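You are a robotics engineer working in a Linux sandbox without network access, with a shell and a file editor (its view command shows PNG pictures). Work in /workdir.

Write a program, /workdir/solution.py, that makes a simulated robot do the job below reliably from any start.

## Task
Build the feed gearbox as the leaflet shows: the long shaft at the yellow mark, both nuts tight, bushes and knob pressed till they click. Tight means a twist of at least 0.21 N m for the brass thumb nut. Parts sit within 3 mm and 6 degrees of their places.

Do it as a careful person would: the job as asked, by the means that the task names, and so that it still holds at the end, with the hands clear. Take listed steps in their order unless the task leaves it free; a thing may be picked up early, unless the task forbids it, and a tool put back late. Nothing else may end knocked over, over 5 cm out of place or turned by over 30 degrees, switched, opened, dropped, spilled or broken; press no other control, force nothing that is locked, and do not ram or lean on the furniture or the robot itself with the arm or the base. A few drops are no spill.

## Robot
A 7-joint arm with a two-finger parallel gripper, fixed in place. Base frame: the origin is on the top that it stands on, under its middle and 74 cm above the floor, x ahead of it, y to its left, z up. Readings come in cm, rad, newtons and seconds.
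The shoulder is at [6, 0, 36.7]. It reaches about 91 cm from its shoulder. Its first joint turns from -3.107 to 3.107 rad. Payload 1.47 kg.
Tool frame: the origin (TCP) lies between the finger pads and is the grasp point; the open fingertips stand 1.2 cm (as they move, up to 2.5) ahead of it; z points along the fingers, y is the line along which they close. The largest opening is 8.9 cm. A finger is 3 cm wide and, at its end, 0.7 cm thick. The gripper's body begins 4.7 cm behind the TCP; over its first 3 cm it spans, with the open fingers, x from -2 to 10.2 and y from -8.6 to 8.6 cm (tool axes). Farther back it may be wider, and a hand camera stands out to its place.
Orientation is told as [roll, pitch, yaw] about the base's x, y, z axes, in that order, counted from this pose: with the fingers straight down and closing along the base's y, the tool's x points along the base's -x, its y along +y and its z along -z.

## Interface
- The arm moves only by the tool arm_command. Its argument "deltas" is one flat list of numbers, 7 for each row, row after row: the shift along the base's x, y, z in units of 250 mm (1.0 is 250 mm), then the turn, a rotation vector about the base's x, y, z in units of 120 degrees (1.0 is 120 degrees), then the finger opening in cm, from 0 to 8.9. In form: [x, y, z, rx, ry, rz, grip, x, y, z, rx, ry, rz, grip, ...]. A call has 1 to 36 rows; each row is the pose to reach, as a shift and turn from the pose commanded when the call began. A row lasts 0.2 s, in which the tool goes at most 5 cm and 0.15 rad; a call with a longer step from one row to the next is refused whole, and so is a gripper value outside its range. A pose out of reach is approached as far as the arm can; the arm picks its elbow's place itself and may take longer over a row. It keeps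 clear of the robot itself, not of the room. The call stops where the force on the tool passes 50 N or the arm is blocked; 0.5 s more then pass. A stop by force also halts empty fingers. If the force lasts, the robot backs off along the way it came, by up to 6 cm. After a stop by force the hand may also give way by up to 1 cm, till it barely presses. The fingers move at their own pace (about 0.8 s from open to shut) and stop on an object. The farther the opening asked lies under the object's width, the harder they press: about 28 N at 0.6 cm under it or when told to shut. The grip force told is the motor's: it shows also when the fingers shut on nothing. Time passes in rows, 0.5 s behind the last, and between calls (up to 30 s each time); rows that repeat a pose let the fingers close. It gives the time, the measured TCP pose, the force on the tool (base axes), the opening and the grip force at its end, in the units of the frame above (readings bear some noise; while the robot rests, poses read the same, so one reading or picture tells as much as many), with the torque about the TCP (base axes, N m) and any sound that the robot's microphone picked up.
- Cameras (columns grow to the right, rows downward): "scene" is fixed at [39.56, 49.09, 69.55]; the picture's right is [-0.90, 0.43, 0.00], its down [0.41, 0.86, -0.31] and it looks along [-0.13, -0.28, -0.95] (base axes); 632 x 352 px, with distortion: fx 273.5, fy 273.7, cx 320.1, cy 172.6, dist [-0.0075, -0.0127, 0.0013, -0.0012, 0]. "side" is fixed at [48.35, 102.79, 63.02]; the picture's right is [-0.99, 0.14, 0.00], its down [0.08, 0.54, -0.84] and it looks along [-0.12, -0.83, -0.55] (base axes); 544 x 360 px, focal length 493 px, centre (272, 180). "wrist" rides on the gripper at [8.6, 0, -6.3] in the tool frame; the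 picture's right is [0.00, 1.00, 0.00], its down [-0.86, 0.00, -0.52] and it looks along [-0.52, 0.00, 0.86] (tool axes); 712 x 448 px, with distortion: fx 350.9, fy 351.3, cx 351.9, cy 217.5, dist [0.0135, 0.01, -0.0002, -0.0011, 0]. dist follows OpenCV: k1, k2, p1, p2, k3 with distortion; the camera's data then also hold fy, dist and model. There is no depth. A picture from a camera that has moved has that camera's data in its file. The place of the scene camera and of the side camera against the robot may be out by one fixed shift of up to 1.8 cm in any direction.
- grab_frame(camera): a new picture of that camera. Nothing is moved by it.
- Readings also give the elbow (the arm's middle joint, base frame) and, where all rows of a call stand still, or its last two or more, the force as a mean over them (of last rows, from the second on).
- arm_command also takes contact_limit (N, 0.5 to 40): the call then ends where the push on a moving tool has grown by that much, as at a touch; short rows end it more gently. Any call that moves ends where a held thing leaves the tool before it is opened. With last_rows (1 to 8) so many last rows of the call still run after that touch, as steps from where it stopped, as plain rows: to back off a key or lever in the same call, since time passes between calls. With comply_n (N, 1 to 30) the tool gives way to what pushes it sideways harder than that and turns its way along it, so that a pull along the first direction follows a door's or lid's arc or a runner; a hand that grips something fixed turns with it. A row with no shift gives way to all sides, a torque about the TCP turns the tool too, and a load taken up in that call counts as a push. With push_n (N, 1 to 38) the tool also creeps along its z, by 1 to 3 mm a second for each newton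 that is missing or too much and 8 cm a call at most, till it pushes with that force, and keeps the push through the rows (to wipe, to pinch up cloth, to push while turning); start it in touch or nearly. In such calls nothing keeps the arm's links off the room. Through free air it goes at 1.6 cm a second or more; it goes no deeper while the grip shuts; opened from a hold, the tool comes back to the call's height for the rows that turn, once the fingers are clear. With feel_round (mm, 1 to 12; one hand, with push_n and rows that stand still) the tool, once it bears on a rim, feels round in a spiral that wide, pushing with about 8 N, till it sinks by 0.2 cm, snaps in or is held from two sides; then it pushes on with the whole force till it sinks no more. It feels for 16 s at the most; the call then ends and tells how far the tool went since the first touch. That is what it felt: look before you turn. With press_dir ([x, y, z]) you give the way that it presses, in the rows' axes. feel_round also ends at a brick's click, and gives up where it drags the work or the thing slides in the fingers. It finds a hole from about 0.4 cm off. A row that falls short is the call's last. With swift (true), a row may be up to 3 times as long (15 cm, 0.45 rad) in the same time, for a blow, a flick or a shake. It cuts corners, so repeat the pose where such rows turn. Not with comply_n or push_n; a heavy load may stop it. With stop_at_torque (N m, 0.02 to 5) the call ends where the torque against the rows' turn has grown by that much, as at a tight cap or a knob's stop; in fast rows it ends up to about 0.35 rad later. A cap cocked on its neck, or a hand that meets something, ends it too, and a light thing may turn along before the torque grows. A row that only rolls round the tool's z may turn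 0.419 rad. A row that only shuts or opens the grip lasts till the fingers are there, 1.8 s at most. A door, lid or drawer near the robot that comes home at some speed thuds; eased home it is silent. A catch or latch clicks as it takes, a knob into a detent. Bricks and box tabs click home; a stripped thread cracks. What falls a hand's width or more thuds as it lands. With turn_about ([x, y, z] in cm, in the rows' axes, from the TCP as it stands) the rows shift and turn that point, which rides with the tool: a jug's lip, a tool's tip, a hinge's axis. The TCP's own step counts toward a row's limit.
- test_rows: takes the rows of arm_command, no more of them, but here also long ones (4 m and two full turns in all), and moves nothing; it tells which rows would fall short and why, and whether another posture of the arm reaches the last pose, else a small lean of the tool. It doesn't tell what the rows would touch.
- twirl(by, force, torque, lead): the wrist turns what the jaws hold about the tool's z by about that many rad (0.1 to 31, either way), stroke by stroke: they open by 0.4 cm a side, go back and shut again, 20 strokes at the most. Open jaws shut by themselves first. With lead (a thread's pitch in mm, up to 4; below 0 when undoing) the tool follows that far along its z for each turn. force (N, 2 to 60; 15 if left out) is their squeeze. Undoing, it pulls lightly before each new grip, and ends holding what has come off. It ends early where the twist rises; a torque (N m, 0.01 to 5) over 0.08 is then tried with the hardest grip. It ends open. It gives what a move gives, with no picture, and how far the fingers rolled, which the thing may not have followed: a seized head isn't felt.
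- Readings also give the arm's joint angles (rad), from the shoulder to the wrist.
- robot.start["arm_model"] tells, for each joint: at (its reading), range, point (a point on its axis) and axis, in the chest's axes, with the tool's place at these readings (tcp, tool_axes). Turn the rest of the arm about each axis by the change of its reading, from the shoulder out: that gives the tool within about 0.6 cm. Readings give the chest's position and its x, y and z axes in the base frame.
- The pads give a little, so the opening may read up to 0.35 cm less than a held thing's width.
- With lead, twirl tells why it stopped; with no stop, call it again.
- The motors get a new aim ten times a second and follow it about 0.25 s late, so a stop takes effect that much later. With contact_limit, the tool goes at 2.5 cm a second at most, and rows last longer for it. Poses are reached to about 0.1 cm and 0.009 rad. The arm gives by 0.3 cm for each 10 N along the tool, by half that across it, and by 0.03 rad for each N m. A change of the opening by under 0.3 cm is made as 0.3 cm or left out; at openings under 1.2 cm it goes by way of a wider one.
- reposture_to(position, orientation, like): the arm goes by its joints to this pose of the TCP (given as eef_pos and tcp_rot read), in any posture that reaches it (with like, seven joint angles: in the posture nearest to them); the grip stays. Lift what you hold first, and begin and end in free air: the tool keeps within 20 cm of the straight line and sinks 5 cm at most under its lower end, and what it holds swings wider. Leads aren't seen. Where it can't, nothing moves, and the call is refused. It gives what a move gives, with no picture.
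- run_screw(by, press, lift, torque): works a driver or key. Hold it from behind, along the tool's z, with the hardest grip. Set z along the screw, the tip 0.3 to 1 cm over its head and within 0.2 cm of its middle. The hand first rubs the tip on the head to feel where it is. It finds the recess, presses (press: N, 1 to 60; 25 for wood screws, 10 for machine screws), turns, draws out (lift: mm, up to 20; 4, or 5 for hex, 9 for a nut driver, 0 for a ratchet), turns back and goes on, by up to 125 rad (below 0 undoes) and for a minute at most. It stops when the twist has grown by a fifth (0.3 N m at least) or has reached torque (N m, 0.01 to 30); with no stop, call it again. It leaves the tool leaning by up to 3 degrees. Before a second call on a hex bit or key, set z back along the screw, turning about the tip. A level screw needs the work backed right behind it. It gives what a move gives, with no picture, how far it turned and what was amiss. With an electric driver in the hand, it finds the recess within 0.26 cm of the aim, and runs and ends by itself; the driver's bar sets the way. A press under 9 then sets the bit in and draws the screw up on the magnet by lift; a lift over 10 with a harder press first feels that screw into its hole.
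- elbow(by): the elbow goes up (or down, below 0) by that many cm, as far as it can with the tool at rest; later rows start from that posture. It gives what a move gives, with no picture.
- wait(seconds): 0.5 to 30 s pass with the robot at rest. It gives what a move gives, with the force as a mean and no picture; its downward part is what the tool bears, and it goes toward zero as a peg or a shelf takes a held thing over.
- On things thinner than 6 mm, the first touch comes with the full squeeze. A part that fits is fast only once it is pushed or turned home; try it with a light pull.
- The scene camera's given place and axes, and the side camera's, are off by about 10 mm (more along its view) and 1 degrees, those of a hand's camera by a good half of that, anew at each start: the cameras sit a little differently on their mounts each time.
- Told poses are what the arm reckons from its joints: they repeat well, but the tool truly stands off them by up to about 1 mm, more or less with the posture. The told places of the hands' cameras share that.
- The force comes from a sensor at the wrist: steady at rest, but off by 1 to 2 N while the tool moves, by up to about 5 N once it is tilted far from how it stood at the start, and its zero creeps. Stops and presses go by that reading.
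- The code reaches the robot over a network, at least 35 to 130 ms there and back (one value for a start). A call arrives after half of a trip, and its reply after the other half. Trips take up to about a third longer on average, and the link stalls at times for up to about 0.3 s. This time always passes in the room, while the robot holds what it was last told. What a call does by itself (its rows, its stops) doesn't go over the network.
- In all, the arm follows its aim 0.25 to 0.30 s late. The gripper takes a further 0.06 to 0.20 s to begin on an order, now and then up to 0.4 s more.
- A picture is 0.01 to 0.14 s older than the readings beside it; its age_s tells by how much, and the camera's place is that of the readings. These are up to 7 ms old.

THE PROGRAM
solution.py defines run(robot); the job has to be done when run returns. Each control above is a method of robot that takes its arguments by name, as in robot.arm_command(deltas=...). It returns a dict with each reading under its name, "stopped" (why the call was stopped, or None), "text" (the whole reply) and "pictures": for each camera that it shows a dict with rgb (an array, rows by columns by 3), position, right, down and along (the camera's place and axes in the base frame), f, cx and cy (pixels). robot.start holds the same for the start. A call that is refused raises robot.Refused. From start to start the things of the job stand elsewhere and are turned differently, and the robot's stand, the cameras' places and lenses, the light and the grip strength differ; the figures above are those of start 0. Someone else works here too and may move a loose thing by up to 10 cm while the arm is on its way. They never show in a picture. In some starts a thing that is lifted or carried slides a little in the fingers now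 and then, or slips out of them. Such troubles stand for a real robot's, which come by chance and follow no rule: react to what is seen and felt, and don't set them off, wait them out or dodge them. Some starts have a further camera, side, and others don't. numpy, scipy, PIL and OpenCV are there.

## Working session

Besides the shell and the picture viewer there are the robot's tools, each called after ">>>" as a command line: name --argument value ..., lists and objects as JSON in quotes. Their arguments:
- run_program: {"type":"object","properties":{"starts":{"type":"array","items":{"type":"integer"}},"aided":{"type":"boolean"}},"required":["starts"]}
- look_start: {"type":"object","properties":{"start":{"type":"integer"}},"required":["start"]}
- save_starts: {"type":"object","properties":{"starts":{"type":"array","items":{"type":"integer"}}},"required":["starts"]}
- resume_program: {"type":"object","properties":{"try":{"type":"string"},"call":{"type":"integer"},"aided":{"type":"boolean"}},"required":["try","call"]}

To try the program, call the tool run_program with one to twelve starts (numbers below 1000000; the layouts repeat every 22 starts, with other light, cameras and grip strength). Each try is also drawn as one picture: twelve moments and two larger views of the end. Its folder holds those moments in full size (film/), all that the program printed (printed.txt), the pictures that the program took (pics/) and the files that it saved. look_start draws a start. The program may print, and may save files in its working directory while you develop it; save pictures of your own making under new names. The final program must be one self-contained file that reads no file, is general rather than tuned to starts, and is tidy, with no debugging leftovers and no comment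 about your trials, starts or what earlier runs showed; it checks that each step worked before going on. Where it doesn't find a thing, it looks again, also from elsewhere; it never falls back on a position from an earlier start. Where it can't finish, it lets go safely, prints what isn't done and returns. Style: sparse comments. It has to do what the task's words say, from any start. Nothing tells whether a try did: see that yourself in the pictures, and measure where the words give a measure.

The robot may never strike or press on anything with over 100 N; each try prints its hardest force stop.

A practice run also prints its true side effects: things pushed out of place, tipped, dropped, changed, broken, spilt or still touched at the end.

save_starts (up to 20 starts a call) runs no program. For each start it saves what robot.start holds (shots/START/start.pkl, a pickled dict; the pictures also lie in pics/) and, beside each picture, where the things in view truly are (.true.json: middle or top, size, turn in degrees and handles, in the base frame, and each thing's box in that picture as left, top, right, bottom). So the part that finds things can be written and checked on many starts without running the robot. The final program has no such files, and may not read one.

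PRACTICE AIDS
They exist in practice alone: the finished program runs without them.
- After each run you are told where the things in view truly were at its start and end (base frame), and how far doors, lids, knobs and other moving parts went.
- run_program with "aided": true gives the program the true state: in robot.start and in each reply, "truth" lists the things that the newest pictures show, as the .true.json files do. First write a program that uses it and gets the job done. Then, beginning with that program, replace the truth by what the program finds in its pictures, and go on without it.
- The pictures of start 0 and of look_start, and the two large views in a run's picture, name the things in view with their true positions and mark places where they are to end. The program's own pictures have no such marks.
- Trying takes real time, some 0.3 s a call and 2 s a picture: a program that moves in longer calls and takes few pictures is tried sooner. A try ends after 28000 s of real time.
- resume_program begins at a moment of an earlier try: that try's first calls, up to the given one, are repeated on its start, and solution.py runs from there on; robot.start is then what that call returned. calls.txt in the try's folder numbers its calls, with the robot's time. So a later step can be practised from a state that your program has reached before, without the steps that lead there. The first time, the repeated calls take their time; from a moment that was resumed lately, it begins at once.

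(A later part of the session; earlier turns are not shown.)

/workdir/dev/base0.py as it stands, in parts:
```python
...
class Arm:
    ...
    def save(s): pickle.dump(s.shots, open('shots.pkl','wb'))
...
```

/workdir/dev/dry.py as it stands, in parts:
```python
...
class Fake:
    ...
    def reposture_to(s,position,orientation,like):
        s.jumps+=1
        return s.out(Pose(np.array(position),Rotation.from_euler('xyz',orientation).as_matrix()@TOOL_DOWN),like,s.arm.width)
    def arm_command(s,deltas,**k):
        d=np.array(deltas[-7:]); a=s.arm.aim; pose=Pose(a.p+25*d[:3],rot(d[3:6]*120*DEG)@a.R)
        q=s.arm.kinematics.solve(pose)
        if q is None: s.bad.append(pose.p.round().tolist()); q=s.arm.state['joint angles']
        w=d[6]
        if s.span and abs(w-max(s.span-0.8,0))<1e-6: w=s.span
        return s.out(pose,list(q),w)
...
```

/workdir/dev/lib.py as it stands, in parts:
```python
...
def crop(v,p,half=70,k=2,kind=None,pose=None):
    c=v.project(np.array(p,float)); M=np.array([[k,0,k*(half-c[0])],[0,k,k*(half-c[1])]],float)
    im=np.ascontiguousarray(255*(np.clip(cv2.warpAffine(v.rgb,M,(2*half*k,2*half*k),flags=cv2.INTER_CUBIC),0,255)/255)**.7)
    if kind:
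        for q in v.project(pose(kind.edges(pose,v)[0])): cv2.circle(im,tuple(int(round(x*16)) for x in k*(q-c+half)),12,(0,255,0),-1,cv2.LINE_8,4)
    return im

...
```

View /workdir/v/ends039s.png

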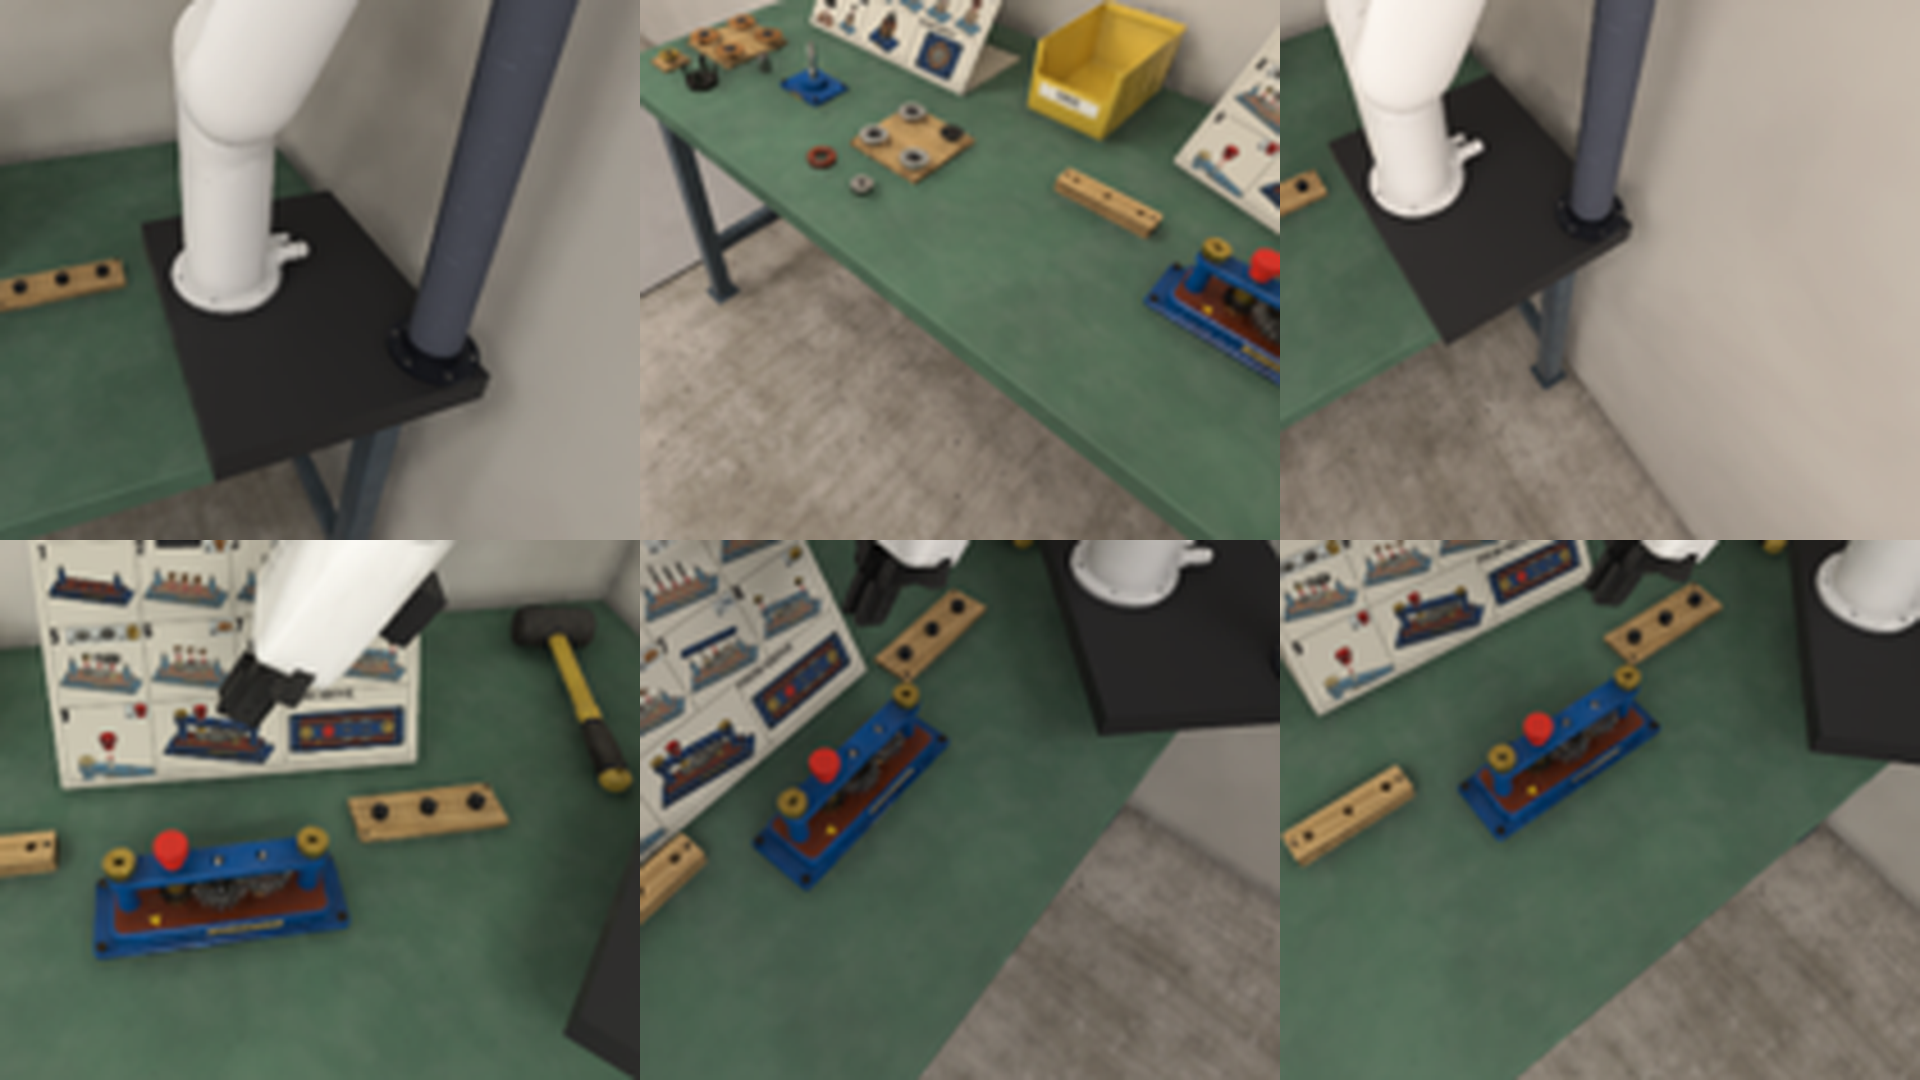

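>>> run_program --starts '[147,150,153,156]'

```text
start 147: the program ran to its end; ended at 1617 s after 768 calls; force stops 0; side effects: none; picture: runs/040_start147/film.png
truly, at the start (base frame, cm): long gear shaft middle [72.4, -15.5, 5.1], turned 180.0 degrees; shaft washer middle [30.4, -15.5, 2.1], turned 180.0 degrees; short gear shaft middle [77.2, -15.5, 4.1], turned 180.0 degrees; shaft washer middle [24.9, -15.5, 2.1], turned 180.0 degrees; short gear shaft middle [67.6, -15.5, 4.1], turned 180.0 degrees; shaft washer middle [19.4, -15.5, 2.1], turned 180.0 degrees; small gear middle [26.5, 0.7, 0.8], turned 170.0 degrees; large gear middle [18.2, -1.8, 0.8], turned -167.0 degrees; small gear middle [72.5, 6.0, 0.8], turned 73.0 degrees; large gear middle [27.7, -8.1, 0.8], turned -175.0 degrees; gear spacer middle [67.3, 1.8, 0.8], turned -5.0 degrees; gear spacer middle [17.7, -23.5, 0.8], turned 134.0 degrees; gear bridge middle [47.8, 6.6, 0.5], turned -33.0 degrees; flanged bush middle [79.9, -10.4, 1.2], turned -43.0 degrees; flanged bush middle [75.0, -6.7, 1.2], turned 59.0 degrees; flanged bush middle [62.3, -17.9, 1.2], turned -147.0 degrees
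truly, at the end (base frame, cm): long gear shaft middle [52.9, -7.5, 5.5], turned -165.0 degrees; shaft washer middle [52.9, -7.5, 6.7], turned 146.0 degrees; short gear shaft middle [44.9, -7.5, 4.5], turned -165.0 degrees; shaft washer middle [48.9, -7.6, 6.7], turned 155.0 degrees; short gear shaft middle [48.9, -7.5, 4.5], turned -167.0 degrees; shaft washer middle [44.8, -7.5, 6.7], turned -166.0 degrees; small gear middle [52.9, -7.5, 4.1], turned 135.0 degrees; large gear middle [44.9, -7.5, 5.7], turned -106.0 degrees; small gear middle [48.9, -7.6, 5.7], turned 72.0 degrees; large gear middle [48.9, -7.6, 4.1], turned -108.0 degrees; gear spacer middle [44.9, -7.6, 4.1], turned -5.0 degrees; gear spacer middle [52.9, -7.6, 5.7], turned -162.0 degrees; gear bridge middle [48.8, -7.5, 7.5], turned 0.0 degrees; flanged bush middle [44.9, -7.5, 2.2], turned 99.0 degrees; flanged bush middle [48.9, -7.5, 2.2], turned 50.0 degrees; flanged bush middle [52.9, -7.5, 2.2], turned -152.0 degrees
Trying the bush again, as the bush could not be lifted.
The gearbox is built.

start 150: the program ran to its end; ended at 1629 s after 799 calls; force stops 0; side effects: none; picture: runs/040_start150/film.png
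truly, at the start (base frame, cm): long gear shaft middle [62.2, 33.2, 5.1], turned -135.0 degrees; shaft washer middle [32.5, 3.5, 2.1], turned -135.0 degrees; short gear shaft middle [65.6, 36.6, 4.0], turned -135.0 degrees; shaft washer middle [28.6, -0.3, 2.1], turned -135.0 degrees; short gear shaft middle [58.8, 29.9, 4.0], turned -135.0 degrees; shaft washer middle [24.7, -4.2, 2.1], turned -135.0 degrees; small gear middle [34.5, 26.2, 0.8], turned 149.0 degrees; large gear middle [21.1, 8.1, 0.8], turned -152.0 degrees; small gear middle [51.2, 41.2, 0.8], turned 70.0 degrees; large gear middle [27.4, 13.2, 0.8], turned 49.0 degrees; gear spacer middle [58.1, 17.9, 0.8], turned -57.0 degrees; gear spacer middle [25.5, 34.4, 0.8], turned -82.0 degrees; gear bridge middle [39.0, 2.6, 0.5], turned 48.0 degrees; flanged bush middle [55.9, 44.6, 1.2], turned 46.0 degrees; flanged bush middle [47.6, 33.4, 1.2], turned -160.0 degrees; flanged bush middle [51.0, 16.0, 1.2], turned -178.0 degrees
truly, at the end (base frame, cm): long gear shaft middle [42.8, 25.1, 5.5], turned -121.0 degrees; shaft washer middle [42.8, 25.1, 6.7], turned -156.0 degrees; short gear shaft middle [37.1, 19.4, 4.5], turned -122.0 degrees; shaft washer middle [39.9, 22.2, 6.7], turned -134.0 degrees; short gear shaft middle [39.9, 22.3, 4.5], turned -112.0 degrees; shaft washer middle [37.1, 19.5, 6.7], turned -103.0 degrees; small gear middle [42.7, 25.1, 4.1], turned -121.0 degrees; large gear middle [37.1, 19.4, 5.7], turned -122.0 degrees; small gear middle [39.9, 22.2, 5.7], turned 69.0 degrees; large gear middle [39.9, 22.3, 4.1], turned -171.0 degrees; gear spacer middle [37.0, 19.4, 4.1], turned -132.0 degrees; gear spacer middle [42.8, 25.1, 5.7], turned -112.0 degrees; gear bridge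 middle [39.9, 22.2, 7.5], turned 45.0 degrees; flanged bush middle [37.1, 19.5, 2.2], turned 36.0 degrees; flanged bush middle [39.9, 22.3, 2.2], turned -171.0 degrees; flanged bush middle [42.8, 25.1, 2.2], turned -168.0 degrees
Trying the large gear again, as the large gear could not be lifted.
Trying the large gear again, as the large gear could not be lifted.
Trying the large gear again, as the large gear could not be lifted.
Trying the large gear again, as the large gear slipped out of the fingers.
The gearbox is built.

start 153: the program ran to its end; ended at 1338 s after 654 calls; force stops 0; side effects: none; picture: runs/040_start153/film.png
truly, at the start (base frame, cm): long gear shaft middle [62.2, 40.3, 5.1], turned -135.0 degrees; shaft washer middle [32.5, 10.6, 2.1], turned -135.0 degrees; short gear shaft middle [65.6, 43.7, 4.1], turned -135.0 degrees; shaft washer middle [28.6, 6.7, 2.1], turned -135.0 degrees; short gear shaft middle [58.8, 36.9, 4.1], turned -135.0 degrees; shaft washer middle [24.8, 2.8, 2.1], turned -135.0 degrees; small gear middle [24.9, 19.0, 0.8], turned -154.0 degrees; large gear middle [21.4, 10.0, 0.8], turned -109.0 degrees; small gear middle [39.1, 53.7, 0.8], turned -97.0 degrees; large gear middle [41.4, 19.1, 0.8], turned -172.0 degrees; gear spacer middle [36.6, 35.7, 0.8], turned -138.0 degrees; gear spacer middle [22.7, -1.0, 0.8], turned -17.0 degrees; gear bridge middle [32.2, 37.1, 0.5], turned -135.0 degrees; flanged bush middle [57.7, 56.8, 1.2], turned -47.0 degrees; flanged bush middle [53.1, 35.8, 1.2], turned -99.0 degrees; flanged bush middle [49.8, 31.6, 1.2], turned 161.0 degrees
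truly, at the end (base frame, cm): long gear shaft middle [42.8, 32.2, 5.5], turned -104.0 degrees; shaft washer middle [42.8, 32.2, 6.7], turned 170.0 degrees; short gear shaft middle [37.1, 26.5, 4.5], turned -106.0 degrees; shaft washer middle [39.9, 29.3, 6.7], turned 170.0 degrees; short gear shaft middle [39.9, 29.3, 4.5], turned -108.0 degrees; shaft washer middle [37.1, 26.5, 6.7], turned -99.0 degrees; small gear middle [42.8, 32.2, 4.1], turned -165.0 degrees; large gear middle [37.1, 26.5, 5.7], turned -106.0 degrees; small gear middle [39.9, 29.3, 5.7], turned -108.0 degrees; large gear middle [39.9, 29.3, 4.1], turned -108.0 degrees; gear spacer middle [37.1, 26.5, 4.1], turned 137.0 degrees; gear spacer middle [42.8, 32.2, 5.7], turned -13.0 degrees; gear bridge middle [39.9, 29.3, 7.5], turned -135.0 degrees; flanged bush middle [37.1, 26.5, 2.2], turned -51.0 degrees; flanged bush middle [40.0, 29.3, 2.2], turned -104.0 degrees; flanged bush middle [42.8, 32.2, 2.2], turned -114.0 degrees
Trying the spacer again, as the spacer is not where it was.
The gearbox is built.

start 156: the program ran to its end; ended at 1590 s after 836 calls; force stops 0; side effects: none; picture: runs/040_start156/film.png
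truly, at the start (base frame, cm): long gear shaft middle [62.2, 33.2, 5.1], turned -135.0 degrees; shaft washer middle [32.5, 3.5, 2.1], turned -135.0 degrees; short gear shaft middle [65.6, 36.6, 4.0], turned -135.0 degrees; shaft washer middle [28.6, -0.3, 2.1], turned -135.0 degrees; short gear shaft middle [58.8, 29.9, 4.0], turned -135.0 degrees; shaft washer middle [24.7, -4.2, 2.1], turned -135.0 degrees; small gear middle [20.3, 14.9, 0.8], turned 152.0 degrees; large gear middle [23.3, 5.3, 0.8], turned -60.0 degrees; small gear middle [51.1, 35.0, 0.8], turned 18.0 degrees; large gear middle [29.6, 10.9, 0.8], turned -117.0 degrees; gear spacer middle [31.4, 46.5, 0.8], turned -165.0 degrees; gear spacer middle [44.6, 18.9, 0.8], turned -124.0 degrees; gear bridge middle [32.3, 32.2, 0.5], turned -172.0 degrees; flanged bush middle [72.1, 36.1, 1.2], turned -139.0 degrees; flanged bush middle [49.9, 40.9, 1.2], turned -132.0 degrees; flanged bush middle [51.7, 16.0, 1.2], turned -127.0 degrees
truly, at the end (base frame, cm): long gear shaft middle [42.8, 25.1, 5.5], turned -120.0 degrees; shaft washer middle [42.8, 25.1, 6.7], turned -144.0 degrees; short gear shaft middle [37.1, 19.5, 4.5], turned -125.0 degrees; shaft washer middle [39.9, 22.3, 6.7], turned -134.0 degrees; short gear shaft middle [39.9, 22.3, 4.5], turned -117.0 degrees; shaft washer middle [37.1, 19.5, 6.7], turned -133.0 degrees; small gear middle [39.9, 22.3, 5.7], turned 123.0 degrees; large gear middle [37.1, 19.5, 5.7], turned -65.0 degrees; small gear middle [42.7, 25.1, 4.1], turned 0.0 degrees; large gear middle [39.9, 22.3, 4.1], turned -117.0 degrees; gear spacer middle [42.7, 25.1, 5.7], turned 165.0 degrees; gear spacer middle [37.1, 19.4, 4.1], turned 126.0 degrees; gear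 bridge middle [39.9, 22.3, 7.5], turned -135.0 degrees; flanged bush middle [39.9, 22.3, 2.2], turned -142.0 degrees; flanged bush middle [37.1, 19.5, 2.2], turned -142.0 degrees; flanged bush middle [42.8, 25.1, 2.2], turned -117.0 degrees
Trying the bush again, as the fingers missed the bush.
The gearbox is built.
```

```bash
cd /workdir && python3 -c "
from PIL import Image
W=Image.new('RGB',(1920,1200))
runs=['039_start130','039_start133','039_start136','040_start147','040_start150','040_start153','040_start156']
for i,s in enumerate(runs):
    im=Image.open(f'runs/{s}/film.png').convert('RGB')
    c=im.crop((960,400,1280,600)).resize((640,400),Image.LANCZOS)
    W.paste(c,((i%3)*640,(i//3)*400))
W.save('v/ends040s.png')
"; timeout 400 python3 dev/v1.py 040_start147 040_start150 040_start153 040_start156; cmp solution.py old/final4.py && cmp solution.py runs/040_start156/solution.py && echo "final file unchanged"; grep -nE "open\(|truth|imwrite|pickle|#" solution.py | head -30
```

```text
040_start147 [48.96 -7.52  0.  ] -0.0
   thumb nut 8.5 760:7.92(0.73) 803:7.74(0.69)
   thumb nut -8.5 787:8.10(0.73)
   knob 4.0 831:8.22(0.80)
040_start150 [39.86 22.22  0.  ] 45.0
   thumb nut 8.5 801:8.12(0.78) 845:7.65(0.61)
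   thumb nut -8.5 829:8.01(0.67)
   knob 4.0 865:8.29(0.78)
040_start153 [39.89 29.26  0.  ] 45.0
   thumb nut 8.5 653:8.09(0.77) 679:8.02(0.78)
   thumb nut -8.5 596:8.35(0.40) 679:8.00(0.73) 695:8.08(0.74)
   knob 4.0 714:8.21(0.83)
040_start156 [39.86 22.29  0.  ] 44.8
   thumb nut 8.5 840:8.24(0.61)
   thumb nut -8.5 866:8.20(0.72) 869:7.73(0.40) 882:7.97(0.39)
   knob 4.0 901:8.00(0.76)
final file unchanged
30:# The housing's own axes: x along the bores towards the yellow mark, z up from the bench.
110:# Colours as (red - green, green - blue) over the brightest channel. DARK is grey that is darker than the mat.
1108:# For each kind: its width between the pads, and how far above its bottom the fingertips reach.
1565:# Heights of each part's bottom: where it ends, and where it first meets its place.
```

View /workdir/v/ends040s.png

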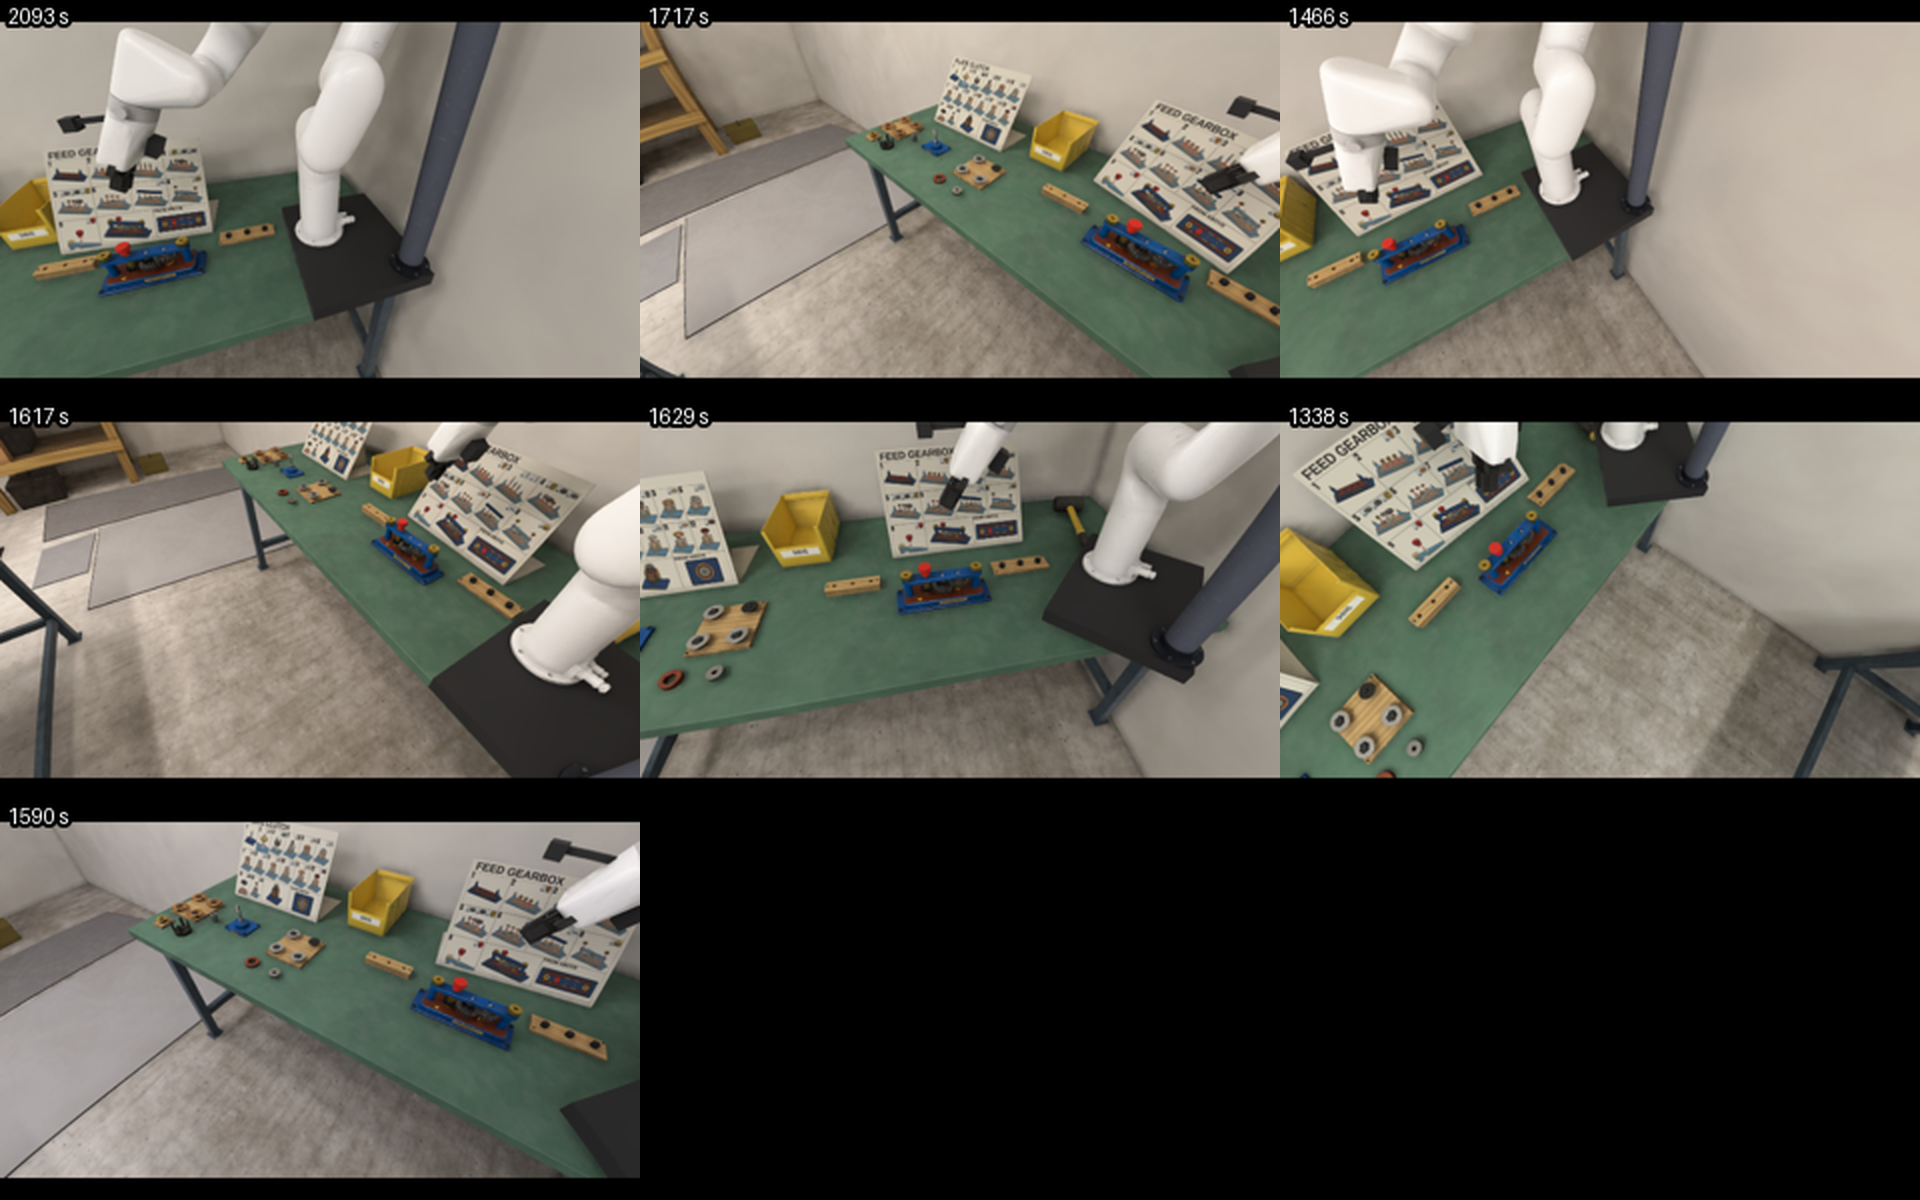

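```bash
cd /workdir && sed -n 1562,1584p solution.py; grep -n "clicked" solution.py; grep -n "def press" -A22 solution.py | head -60; sed -n 1880,1974p solution.py; ls runs/036_start118 runs/040_start156; tail -12 runs/040_start156/calls.txt; ls runs/040_start156/pics | sort -n | tail -8
```

```text
        self.rise()


# Heights of each part's bottom: where it ends, and where it first meets its place.
Step = namedtuple('Step', 'kind at seat entry')
LOWER, UPPER, SHOULDERS = 3.3, 4.9, 6.5
TIPS = {A: 10.0, B: 7.9, C: 7.9}
STEPS = ([Step(BUSH, at, 1.05, PLATE_Z) for at in (A, B, C)]
         + [Step(kind, at, 1.02, LOWER) for kind, at in ((LONG_SHAFT, A), (SHORT_SHAFT, B), (SHORT_SHAFT, C))]
         + [Step(kind, at, LOWER, TIPS[at]) for kind, at in ((SMALL_GEAR, A), (LARGE_GEAR, B), (SPACER, C))]
         + [Step(kind, at, UPPER, TIPS[at]) for kind, at in ((SPACER, A), (SMALL_GEAR, B), (LARGE_GEAR, C))]
         + [Step(WASHER, at, SHOULDERS, TIPS[at]) for at in (A, B, C)]
         + [Step(BRIDGE, B, 7.0, TIPS[A])] + [Step(NUT, at, 8.0, 8.7) for at in STUDS] + [Step(KNOB, A, 8.72, TIPS[A])])
LOOSE = (BUSH, SPACER, NUT, KNOB, SMALL_GEAR, LARGE_GEAR, BRIDGE)
DRIVEN = (BUSH, NUT, KNOB)
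SURVEY = ((-24, 10), (-6, 12), (12, 12), (30, 10), (30, -8), (10, -8), (-8, -8), (-28, -8))
AROUND = ((0, 95), (80, 59), (0, 55), (-80, 59))
SHIFTS = ((-0.14, 0), (0.14, 0), *product((-0.07, 0.07), (0.12, -0.12)), (-0.28, 0), (0.28, 0),
          *product((-0.22, 0.22), (0.17, -0.17)), *product((0.42, -0.42, 0.6, -0.6, 0.8, -0.8), [0]))
TWISTS = (3, -3, 6, -6, 9, -9, 14, -14, 20, -20, 27, -27)
NUT_TORQUE, NUT_PITCH_MM = 0.3, 1.25
PARKING_COST, ATTEMPTS = 3.0, 16
SURE, LIKELY, FAINT = 0.68, 0.56, 0.42
1054:        self.aim, self.opening, self.mount, self.clicked = self.tool, 8.9, np.zeros(6), False
1068:        self.clicked |= any(line.startswith('heard') and ('snap' in line or 'click' in line)
1560:            if not arm.clicked:
1828:            if self.arm.clicked:
1873:        self.arm.clicked = False
1929:        self.arm.clicked, self.parkings, self.bench.last_seen = False, [], []
1551:    def press(self, top, heading):
1552-        """Presses on a point with the closed fingertips till something clicks."""
1553-        arm = self.arm
1554-        tool = Pose(top + UP * fingertip(0), tool_axes(heading))
1555-        arm.grip(0)
1556-        self.travel(tool.moved(UP * max(HOVER - top[2], 3)))
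1557-        arm.move(tool.moved(UP * 1.2), contact_limit=8)
1558-        arm.move(tool.moved(UP * -0.3), 0.15, contact_limit=3)
1559-        for force in (15, 25, 32, 38):
1560-            if not arm.clicked:
1561-                arm.stay(5, push_n=force)
1562-        self.rise()
1563-
1564-
1565-# Heights of each part's bottom: where it ends, and where it first meets its place.
1566-Step = namedtuple('Step', 'kind at seat entry')
1567-LOWER, UPPER, SHOULDERS = 3.3, 4.9, 6.5
1568-TIPS = {A: 10.0, B: 7.9, C: 7.9}
1569-STEPS = ([Step(BUSH, at, 1.05, PLATE_Z) for at in (A, B, C)]
1570-         + [Step(kind, at, 1.02, LOWER) for kind, at in ((LONG_SHAFT, A), (SHORT_SHAFT, B), (SHORT_SHAFT, C))]
1571-         + [Step(kind, at, LOWER, TIPS[at]) for kind, at in ((SMALL_GEAR, A), (LARGE_GEAR, B), (SPACER, C))]
1572-         + [Step(kind, at, UPPER, TIPS[at]) for kind, at in ((SPACER, A), (SMALL_GEAR, B), (LARGE_GEAR, C))]
1573-         + [Step(WASHER, at, SHOULDERS, TIPS[at]) for at in (A, B, C)]
--
1823:    def press(self, part):
1824-        usual = azimuth(part.pose.p) + PI
1825-        heading = usual + wrap(self.bench.housing.yaw - usual, PI)
1826-        for _ in range(3):
1827-            self.hand.press(part.pose(0, 0, part.kind.height), heading)
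1828-            if self.arm.clicked:
1829-                return
1830-        raise Trouble(f'the {part.kind.name} did not click')
1831-
1832-    def plan(self, step, part):
1833-        def later(hold, span):
1834-            parking = min((cost for cost, _ in resting(part.kind, hold, span)), default=math.inf)
1835-            targets = self.targets(step, part, hold) if part.kind is step.kind else []
1836-            return min(PARKING_COST + parking, self.hand.placing(part, hold, span, targets)[0])
1837-
1838-        return self.hand.plan_grasp(part, later)
1839-
1840-    def make_room(self, step, part):
1841-        """Sets a neighbour aside, or else pushes the part clear."""
1842-        def gap(other):
1843-            return min(distance(part.pose(part.kind.hull), shape).min() for shape in other.solids())
1844-
1845-        others = [other for other in self.bench.parts if other is not part and not (other.fitted or other.home)]
        if step.kind.teeth:
            self.shaft(step).pose = upright(*self.shaft(step).pose.p, pose.yaw)
        if step.kind is not NUT:
            hand.let_go()
        return True

    def in_place(self, step, part):
        """Whether a part sits on its seat, or over it and ready to be driven home."""
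        x, y, z = self.place(step).local(part.pose.p)
        return part.pose.R[2, 2] > 0.995 and math.hypot(x, y) < 0.3 and z < (0.9 if step.kind in DRIVEN else 0.25)

    def confirm(self, part):
        views = (self.hand.look_at(part.pose(part.kind.middle), 24, azimuth(part.pose.p) + PI + turn, 55) if turn
                 else self.arm.look() for turn in (0, 0.8, -0.8))
        if not any(is_at(part.kind, part.pose, view) for view in views):
            raise Trouble(f'the {part.kind.name} is not in its place')

    def attempt(self, step, part):
        seen_there = self.in_place(step, part)
        if not seen_there and not self.transfer(step, part):
            return
        if step.kind is NUT:
            if seen_there:
                grasp = self.hand.plan_grasp(part, lambda hold, _: 0 if self.targets(step, part, hold) else math.inf)[1]
                if not grasp:
                    raise Trouble('the fingers cannot get at the thumb nut')
                self.hand.straddle(part, grasp)
            self.tighten()
        part.pose = upright(*self.place(step).p, part.pose.yaw)
        if step.kind in (BUSH, KNOB):
            self.press(part)
        elif step.kind is NUT or not seen_there:
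            self.confirm(part)
        part.fitted, self.fitted[step] = True, part

    def free_hand(self, step):
        """What the hand still holds goes on the mat; what it has lost is noted as last seen under it."""
        hand, part = self.hand, self.hand.held
        if hand.holding():
            hand.put((self.arm.aim @ hand.hold).at_height(HOVER), 1, 15)
            return self.park(step)
        if part:
            pose = self.arm.aim @ hand.hold
            part.pose = pose.at_height(self.bench.ground(pose.p[None])[0])
            self.bench.forget(part)
        hand.let_go()

    def do(self, step):
        doubtful, turns = None, [0.0, 0.7, -0.7, 1.4]
        self.arm.clicked, self.parkings, self.bench.last_seen = False, [], []
        for _ in range(ATTEMPTS):
            try:
                if doubtful:
                    self.bench.forget(doubtful)
                    self.free_hand(step)
                    doubtful = None
                    self.search()
                parts = [part for part in self.bench.parts if part.kind is step.kind and not part.fitted]
                if not parts and not turns:
                    break
                if not parts:
                    self.search(turns.pop(0))
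                    continue
                doubtful = min(parts, key=lambda part: (not self.in_place(step, part), part.hemmed_in, not part.stray,
                                                        norm(part.pose.p - self.bench.housing.p)))
                self.attempt(step, doubtful)
                doubtful = None
            except (Trouble, self.arm.robot.Refused) as trouble:
                print(f'Trying the {step.kind.name} again, as {trouble}.')
            if step in self.fitted:
                return
        raise Trouble(f'the {step.kind.name} could not be fitted')

    def withdraw(self):
        with suppress(Trouble, self.arm.robot.Refused):
            if self.hand.holding():
                self.free_hand(STEPS[0])
        with suppress(Trouble, self.arm.robot.Refused):
            if self.hand.holding():
                self.hand.put((self.arm.aim @ self.hand.hold).at_height(0), 0.5, 4)
            self.hand.let_go()
            self.hand.look_at(self.bench.housing.p, 38)


def run(robot):
    job = Job(robot)
    try:
        job.set_up()
        for step in STEPS:
            job.do(step)
        print('The gearbox is built.')
    except (Trouble, robot.Refused) as trouble:
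        left = Counter(step.kind.name for step in STEPS if step not in job.fitted)
        print(f'Stopped, as {trouble}. Not fitted:', ', '.join(f'{count} x {name}' for name, count in left.items()))
    job.withdraw()
runs/036_start118:
calls.txt
film.png
printed.txt
solution.py

runs/040_start156:
calls.txt
film
film.png
pics
printed.txt
solution.py
825 1575.1 s arm_command
826 1577.8 s arm_command
827 1579.5 s arm_command
828 1581.1 s arm_command
829 1582.3 s arm_command
830 1583.3 s arm_command
831 1585.0 s arm_command
832 1586.2 s arm_command
833 1587.2 s arm_command
834 1588.9 s reposture_to
835 1590.0 s arm_command
836 1590.0 s grab_frame
869_wrist.json
869_wrist.png
874_wrist.json
874_wrist.png
882_wrist.json
882_wrist.png
901_wrist.json
901_wrist.png
```

```bash
cd /workdir && grep -n "def fingertip" -A4 old/final4.py && cmp solution.py old/final4.py && cat > solution.py <<'EOF'
import numpy as np


def run(robot):
    s = robot.wait(seconds=0.5)
    print('at', s['eef_pos'], s['tcp_rot'])
    robot.arm_command(deltas=[0, 0, 0, 0, 0, 0, 0.0] * 5)
    yaw = float(s['tcp_rot'][2])
    for name, x, y, z in (('knob', 42.8, 25.1, 15.5), ('far nut', 46.0, 28.3, 15.5), ('near nut', 33.9, 16.3, 15.5),
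                          ('bridge', 38.5, 20.9, 15.5)):
        robot.reposture_to(position=[x, y, 23.0], orientation=[0, 0, yaw])
        s = robot.arm_command(deltas=[v for k in (1, 2, 3) for v in (0, 0, -(23 - z) / 25 * k / 3, 0, 0, 0, 0.0)])
        s = robot.arm_command(deltas=[v for k in range(1, 37) for v in (0, 0, -0.16 * k / 25, 0, 0, 0, 0.0)], contact_limit=3)
        w = robot.wait(seconds=0.5)
        print(name, np.round(w['eef_pos'], 2), np.round(w['force'], 1), s['stopped'])
        robot.arm_command(deltas=[v for k in range(1, 6) for v in (0, 0, 2 * k / 25, 0, 0, 0, 0.0)])
EOF
```

```text
118:def fingertip(opening):
119-    """How far the fingertips stand ahead of the TCP."""
120-    return math.sqrt(5.5 ** 2 - (opening / 2 - 0.9035) ** 2) - 2.954
121-
122-
```

>>> resume_program --try "040_start156" --call 836

```text
start 156: the program ran to its end; ended at 1636 s after 22 calls; force stops 0; side effects: none; picture: runs/041_start156/film.png
truly, at the start (base frame, cm): long gear shaft middle [62.2, 33.2, 5.1], turned -135.0 degrees; shaft washer middle [32.5, 3.5, 2.1], turned -135.0 degrees; short gear shaft middle [65.6, 36.6, 4.0], turned -135.0 degrees; shaft washer middle [28.6, -0.3, 2.1], turned -135.0 degrees; short gear shaft middle [58.8, 29.9, 4.0], turned -135.0 degrees; shaft washer middle [24.7, -4.2, 2.1], turned -135.0 degrees; small gear middle [20.3, 14.9, 0.8], turned 152.0 degrees; large gear middle [23.3, 5.3, 0.8], turned -60.0 degrees; small gear middle [51.1, 35.0, 0.8], turned 18.0 degrees; large gear middle [29.6, 10.9, 0.8], turned -117.0 degrees; gear spacer middle [31.4, 46.5, 0.8], turned -165.0 degrees; gear spacer middle [44.6, 18.9, 0.8], turned -124.0 degrees; gear bridge middle [32.3, 32.2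, 0.5], turned -172.0 degrees; flanged bush middle [72.1, 36.1, 1.2], turned -139.0 degrees; flanged bush middle [49.9, 40.9, 1.2], turned -132.0 degrees; flanged bush middle [51.7, 16.0, 1.2], turned -127.0 degrees
truly, at the end (base frame, cm): long gear shaft middle [42.8, 25.1, 5.5], turned -120.0 degrees; shaft washer middle [42.8, 25.1, 6.7], turned -144.0 degrees; short gear shaft middle [37.1, 19.5, 4.5], turned -125.0 degrees; shaft washer middle [39.9, 22.3, 6.7], turned -134.0 degrees; short gear shaft middle [39.9, 22.3, 4.5], turned -117.0 degrees; shaft washer middle [37.1, 19.5, 6.7], turned -133.0 degrees; small gear middle [39.9, 22.3, 5.7], turned 123.0 degrees; large gear middle [37.1, 19.5, 5.7], turned -65.0 degrees; small gear middle [42.7, 25.1, 4.1], turned 0.0 degrees; large gear middle [39.9, 22.3, 4.1], turned -117.0 degrees; gear spacer middle [42.7, 25.1, 5.7], turned 165.0 degrees; gear spacer middle [37.1, 19.4, 4.1], turned 126.0 degrees; gear bridge middle [39.9, 22.3, 7.5], turned -135.0 degrees; flanged bush middle [39.9, 22.3, 2.2], turned -142.0 degrees; flanged bush middle [37.1, 19.5, 2.2], turned -142.0 degrees; flanged bush middle [42.8, 25.1, 2.2], turned -117.0 degrees
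at [37.33, 20.66, 28.47] [-0.002, 0.51, -2.559]
knob [42.79 25.1  13.61] [ 0.5 -0.8  0.3] stopped in row 15: the force on the tool changed by as much as was asked; the commanded pose now lies on the row's line, as far along as the tool got
far nut [46.02 28.33 11.85] [ 0.4 -0.7 -0.1] stopped in row 25: the force on the tool changed by as much as was asked; the commanded pose now lies on the row's line, as far along as the tool got
near nut [33.89 16.34 11.91] [ 0.5 -0.6  0.4] stopped in row 25: the force on the tool changed by as much as was asked; the commanded pose now lies on the row's line, as far along as the tool got
bridge [38.5  20.89 10.4 ] [ 0.6 -0.9  0.1] stopped in row 34: the force on the tool changed by as much as was asked; the commanded pose now lies on the row's line, as far along as the tool got
```

```bash
cd /workdir && cp old/final4.py solution.py && cmp solution.py runs/040_start156/solution.py && cmp solution.py runs/039_start130/solution.py && echo "final file restored"
```

```text
final file restored
```

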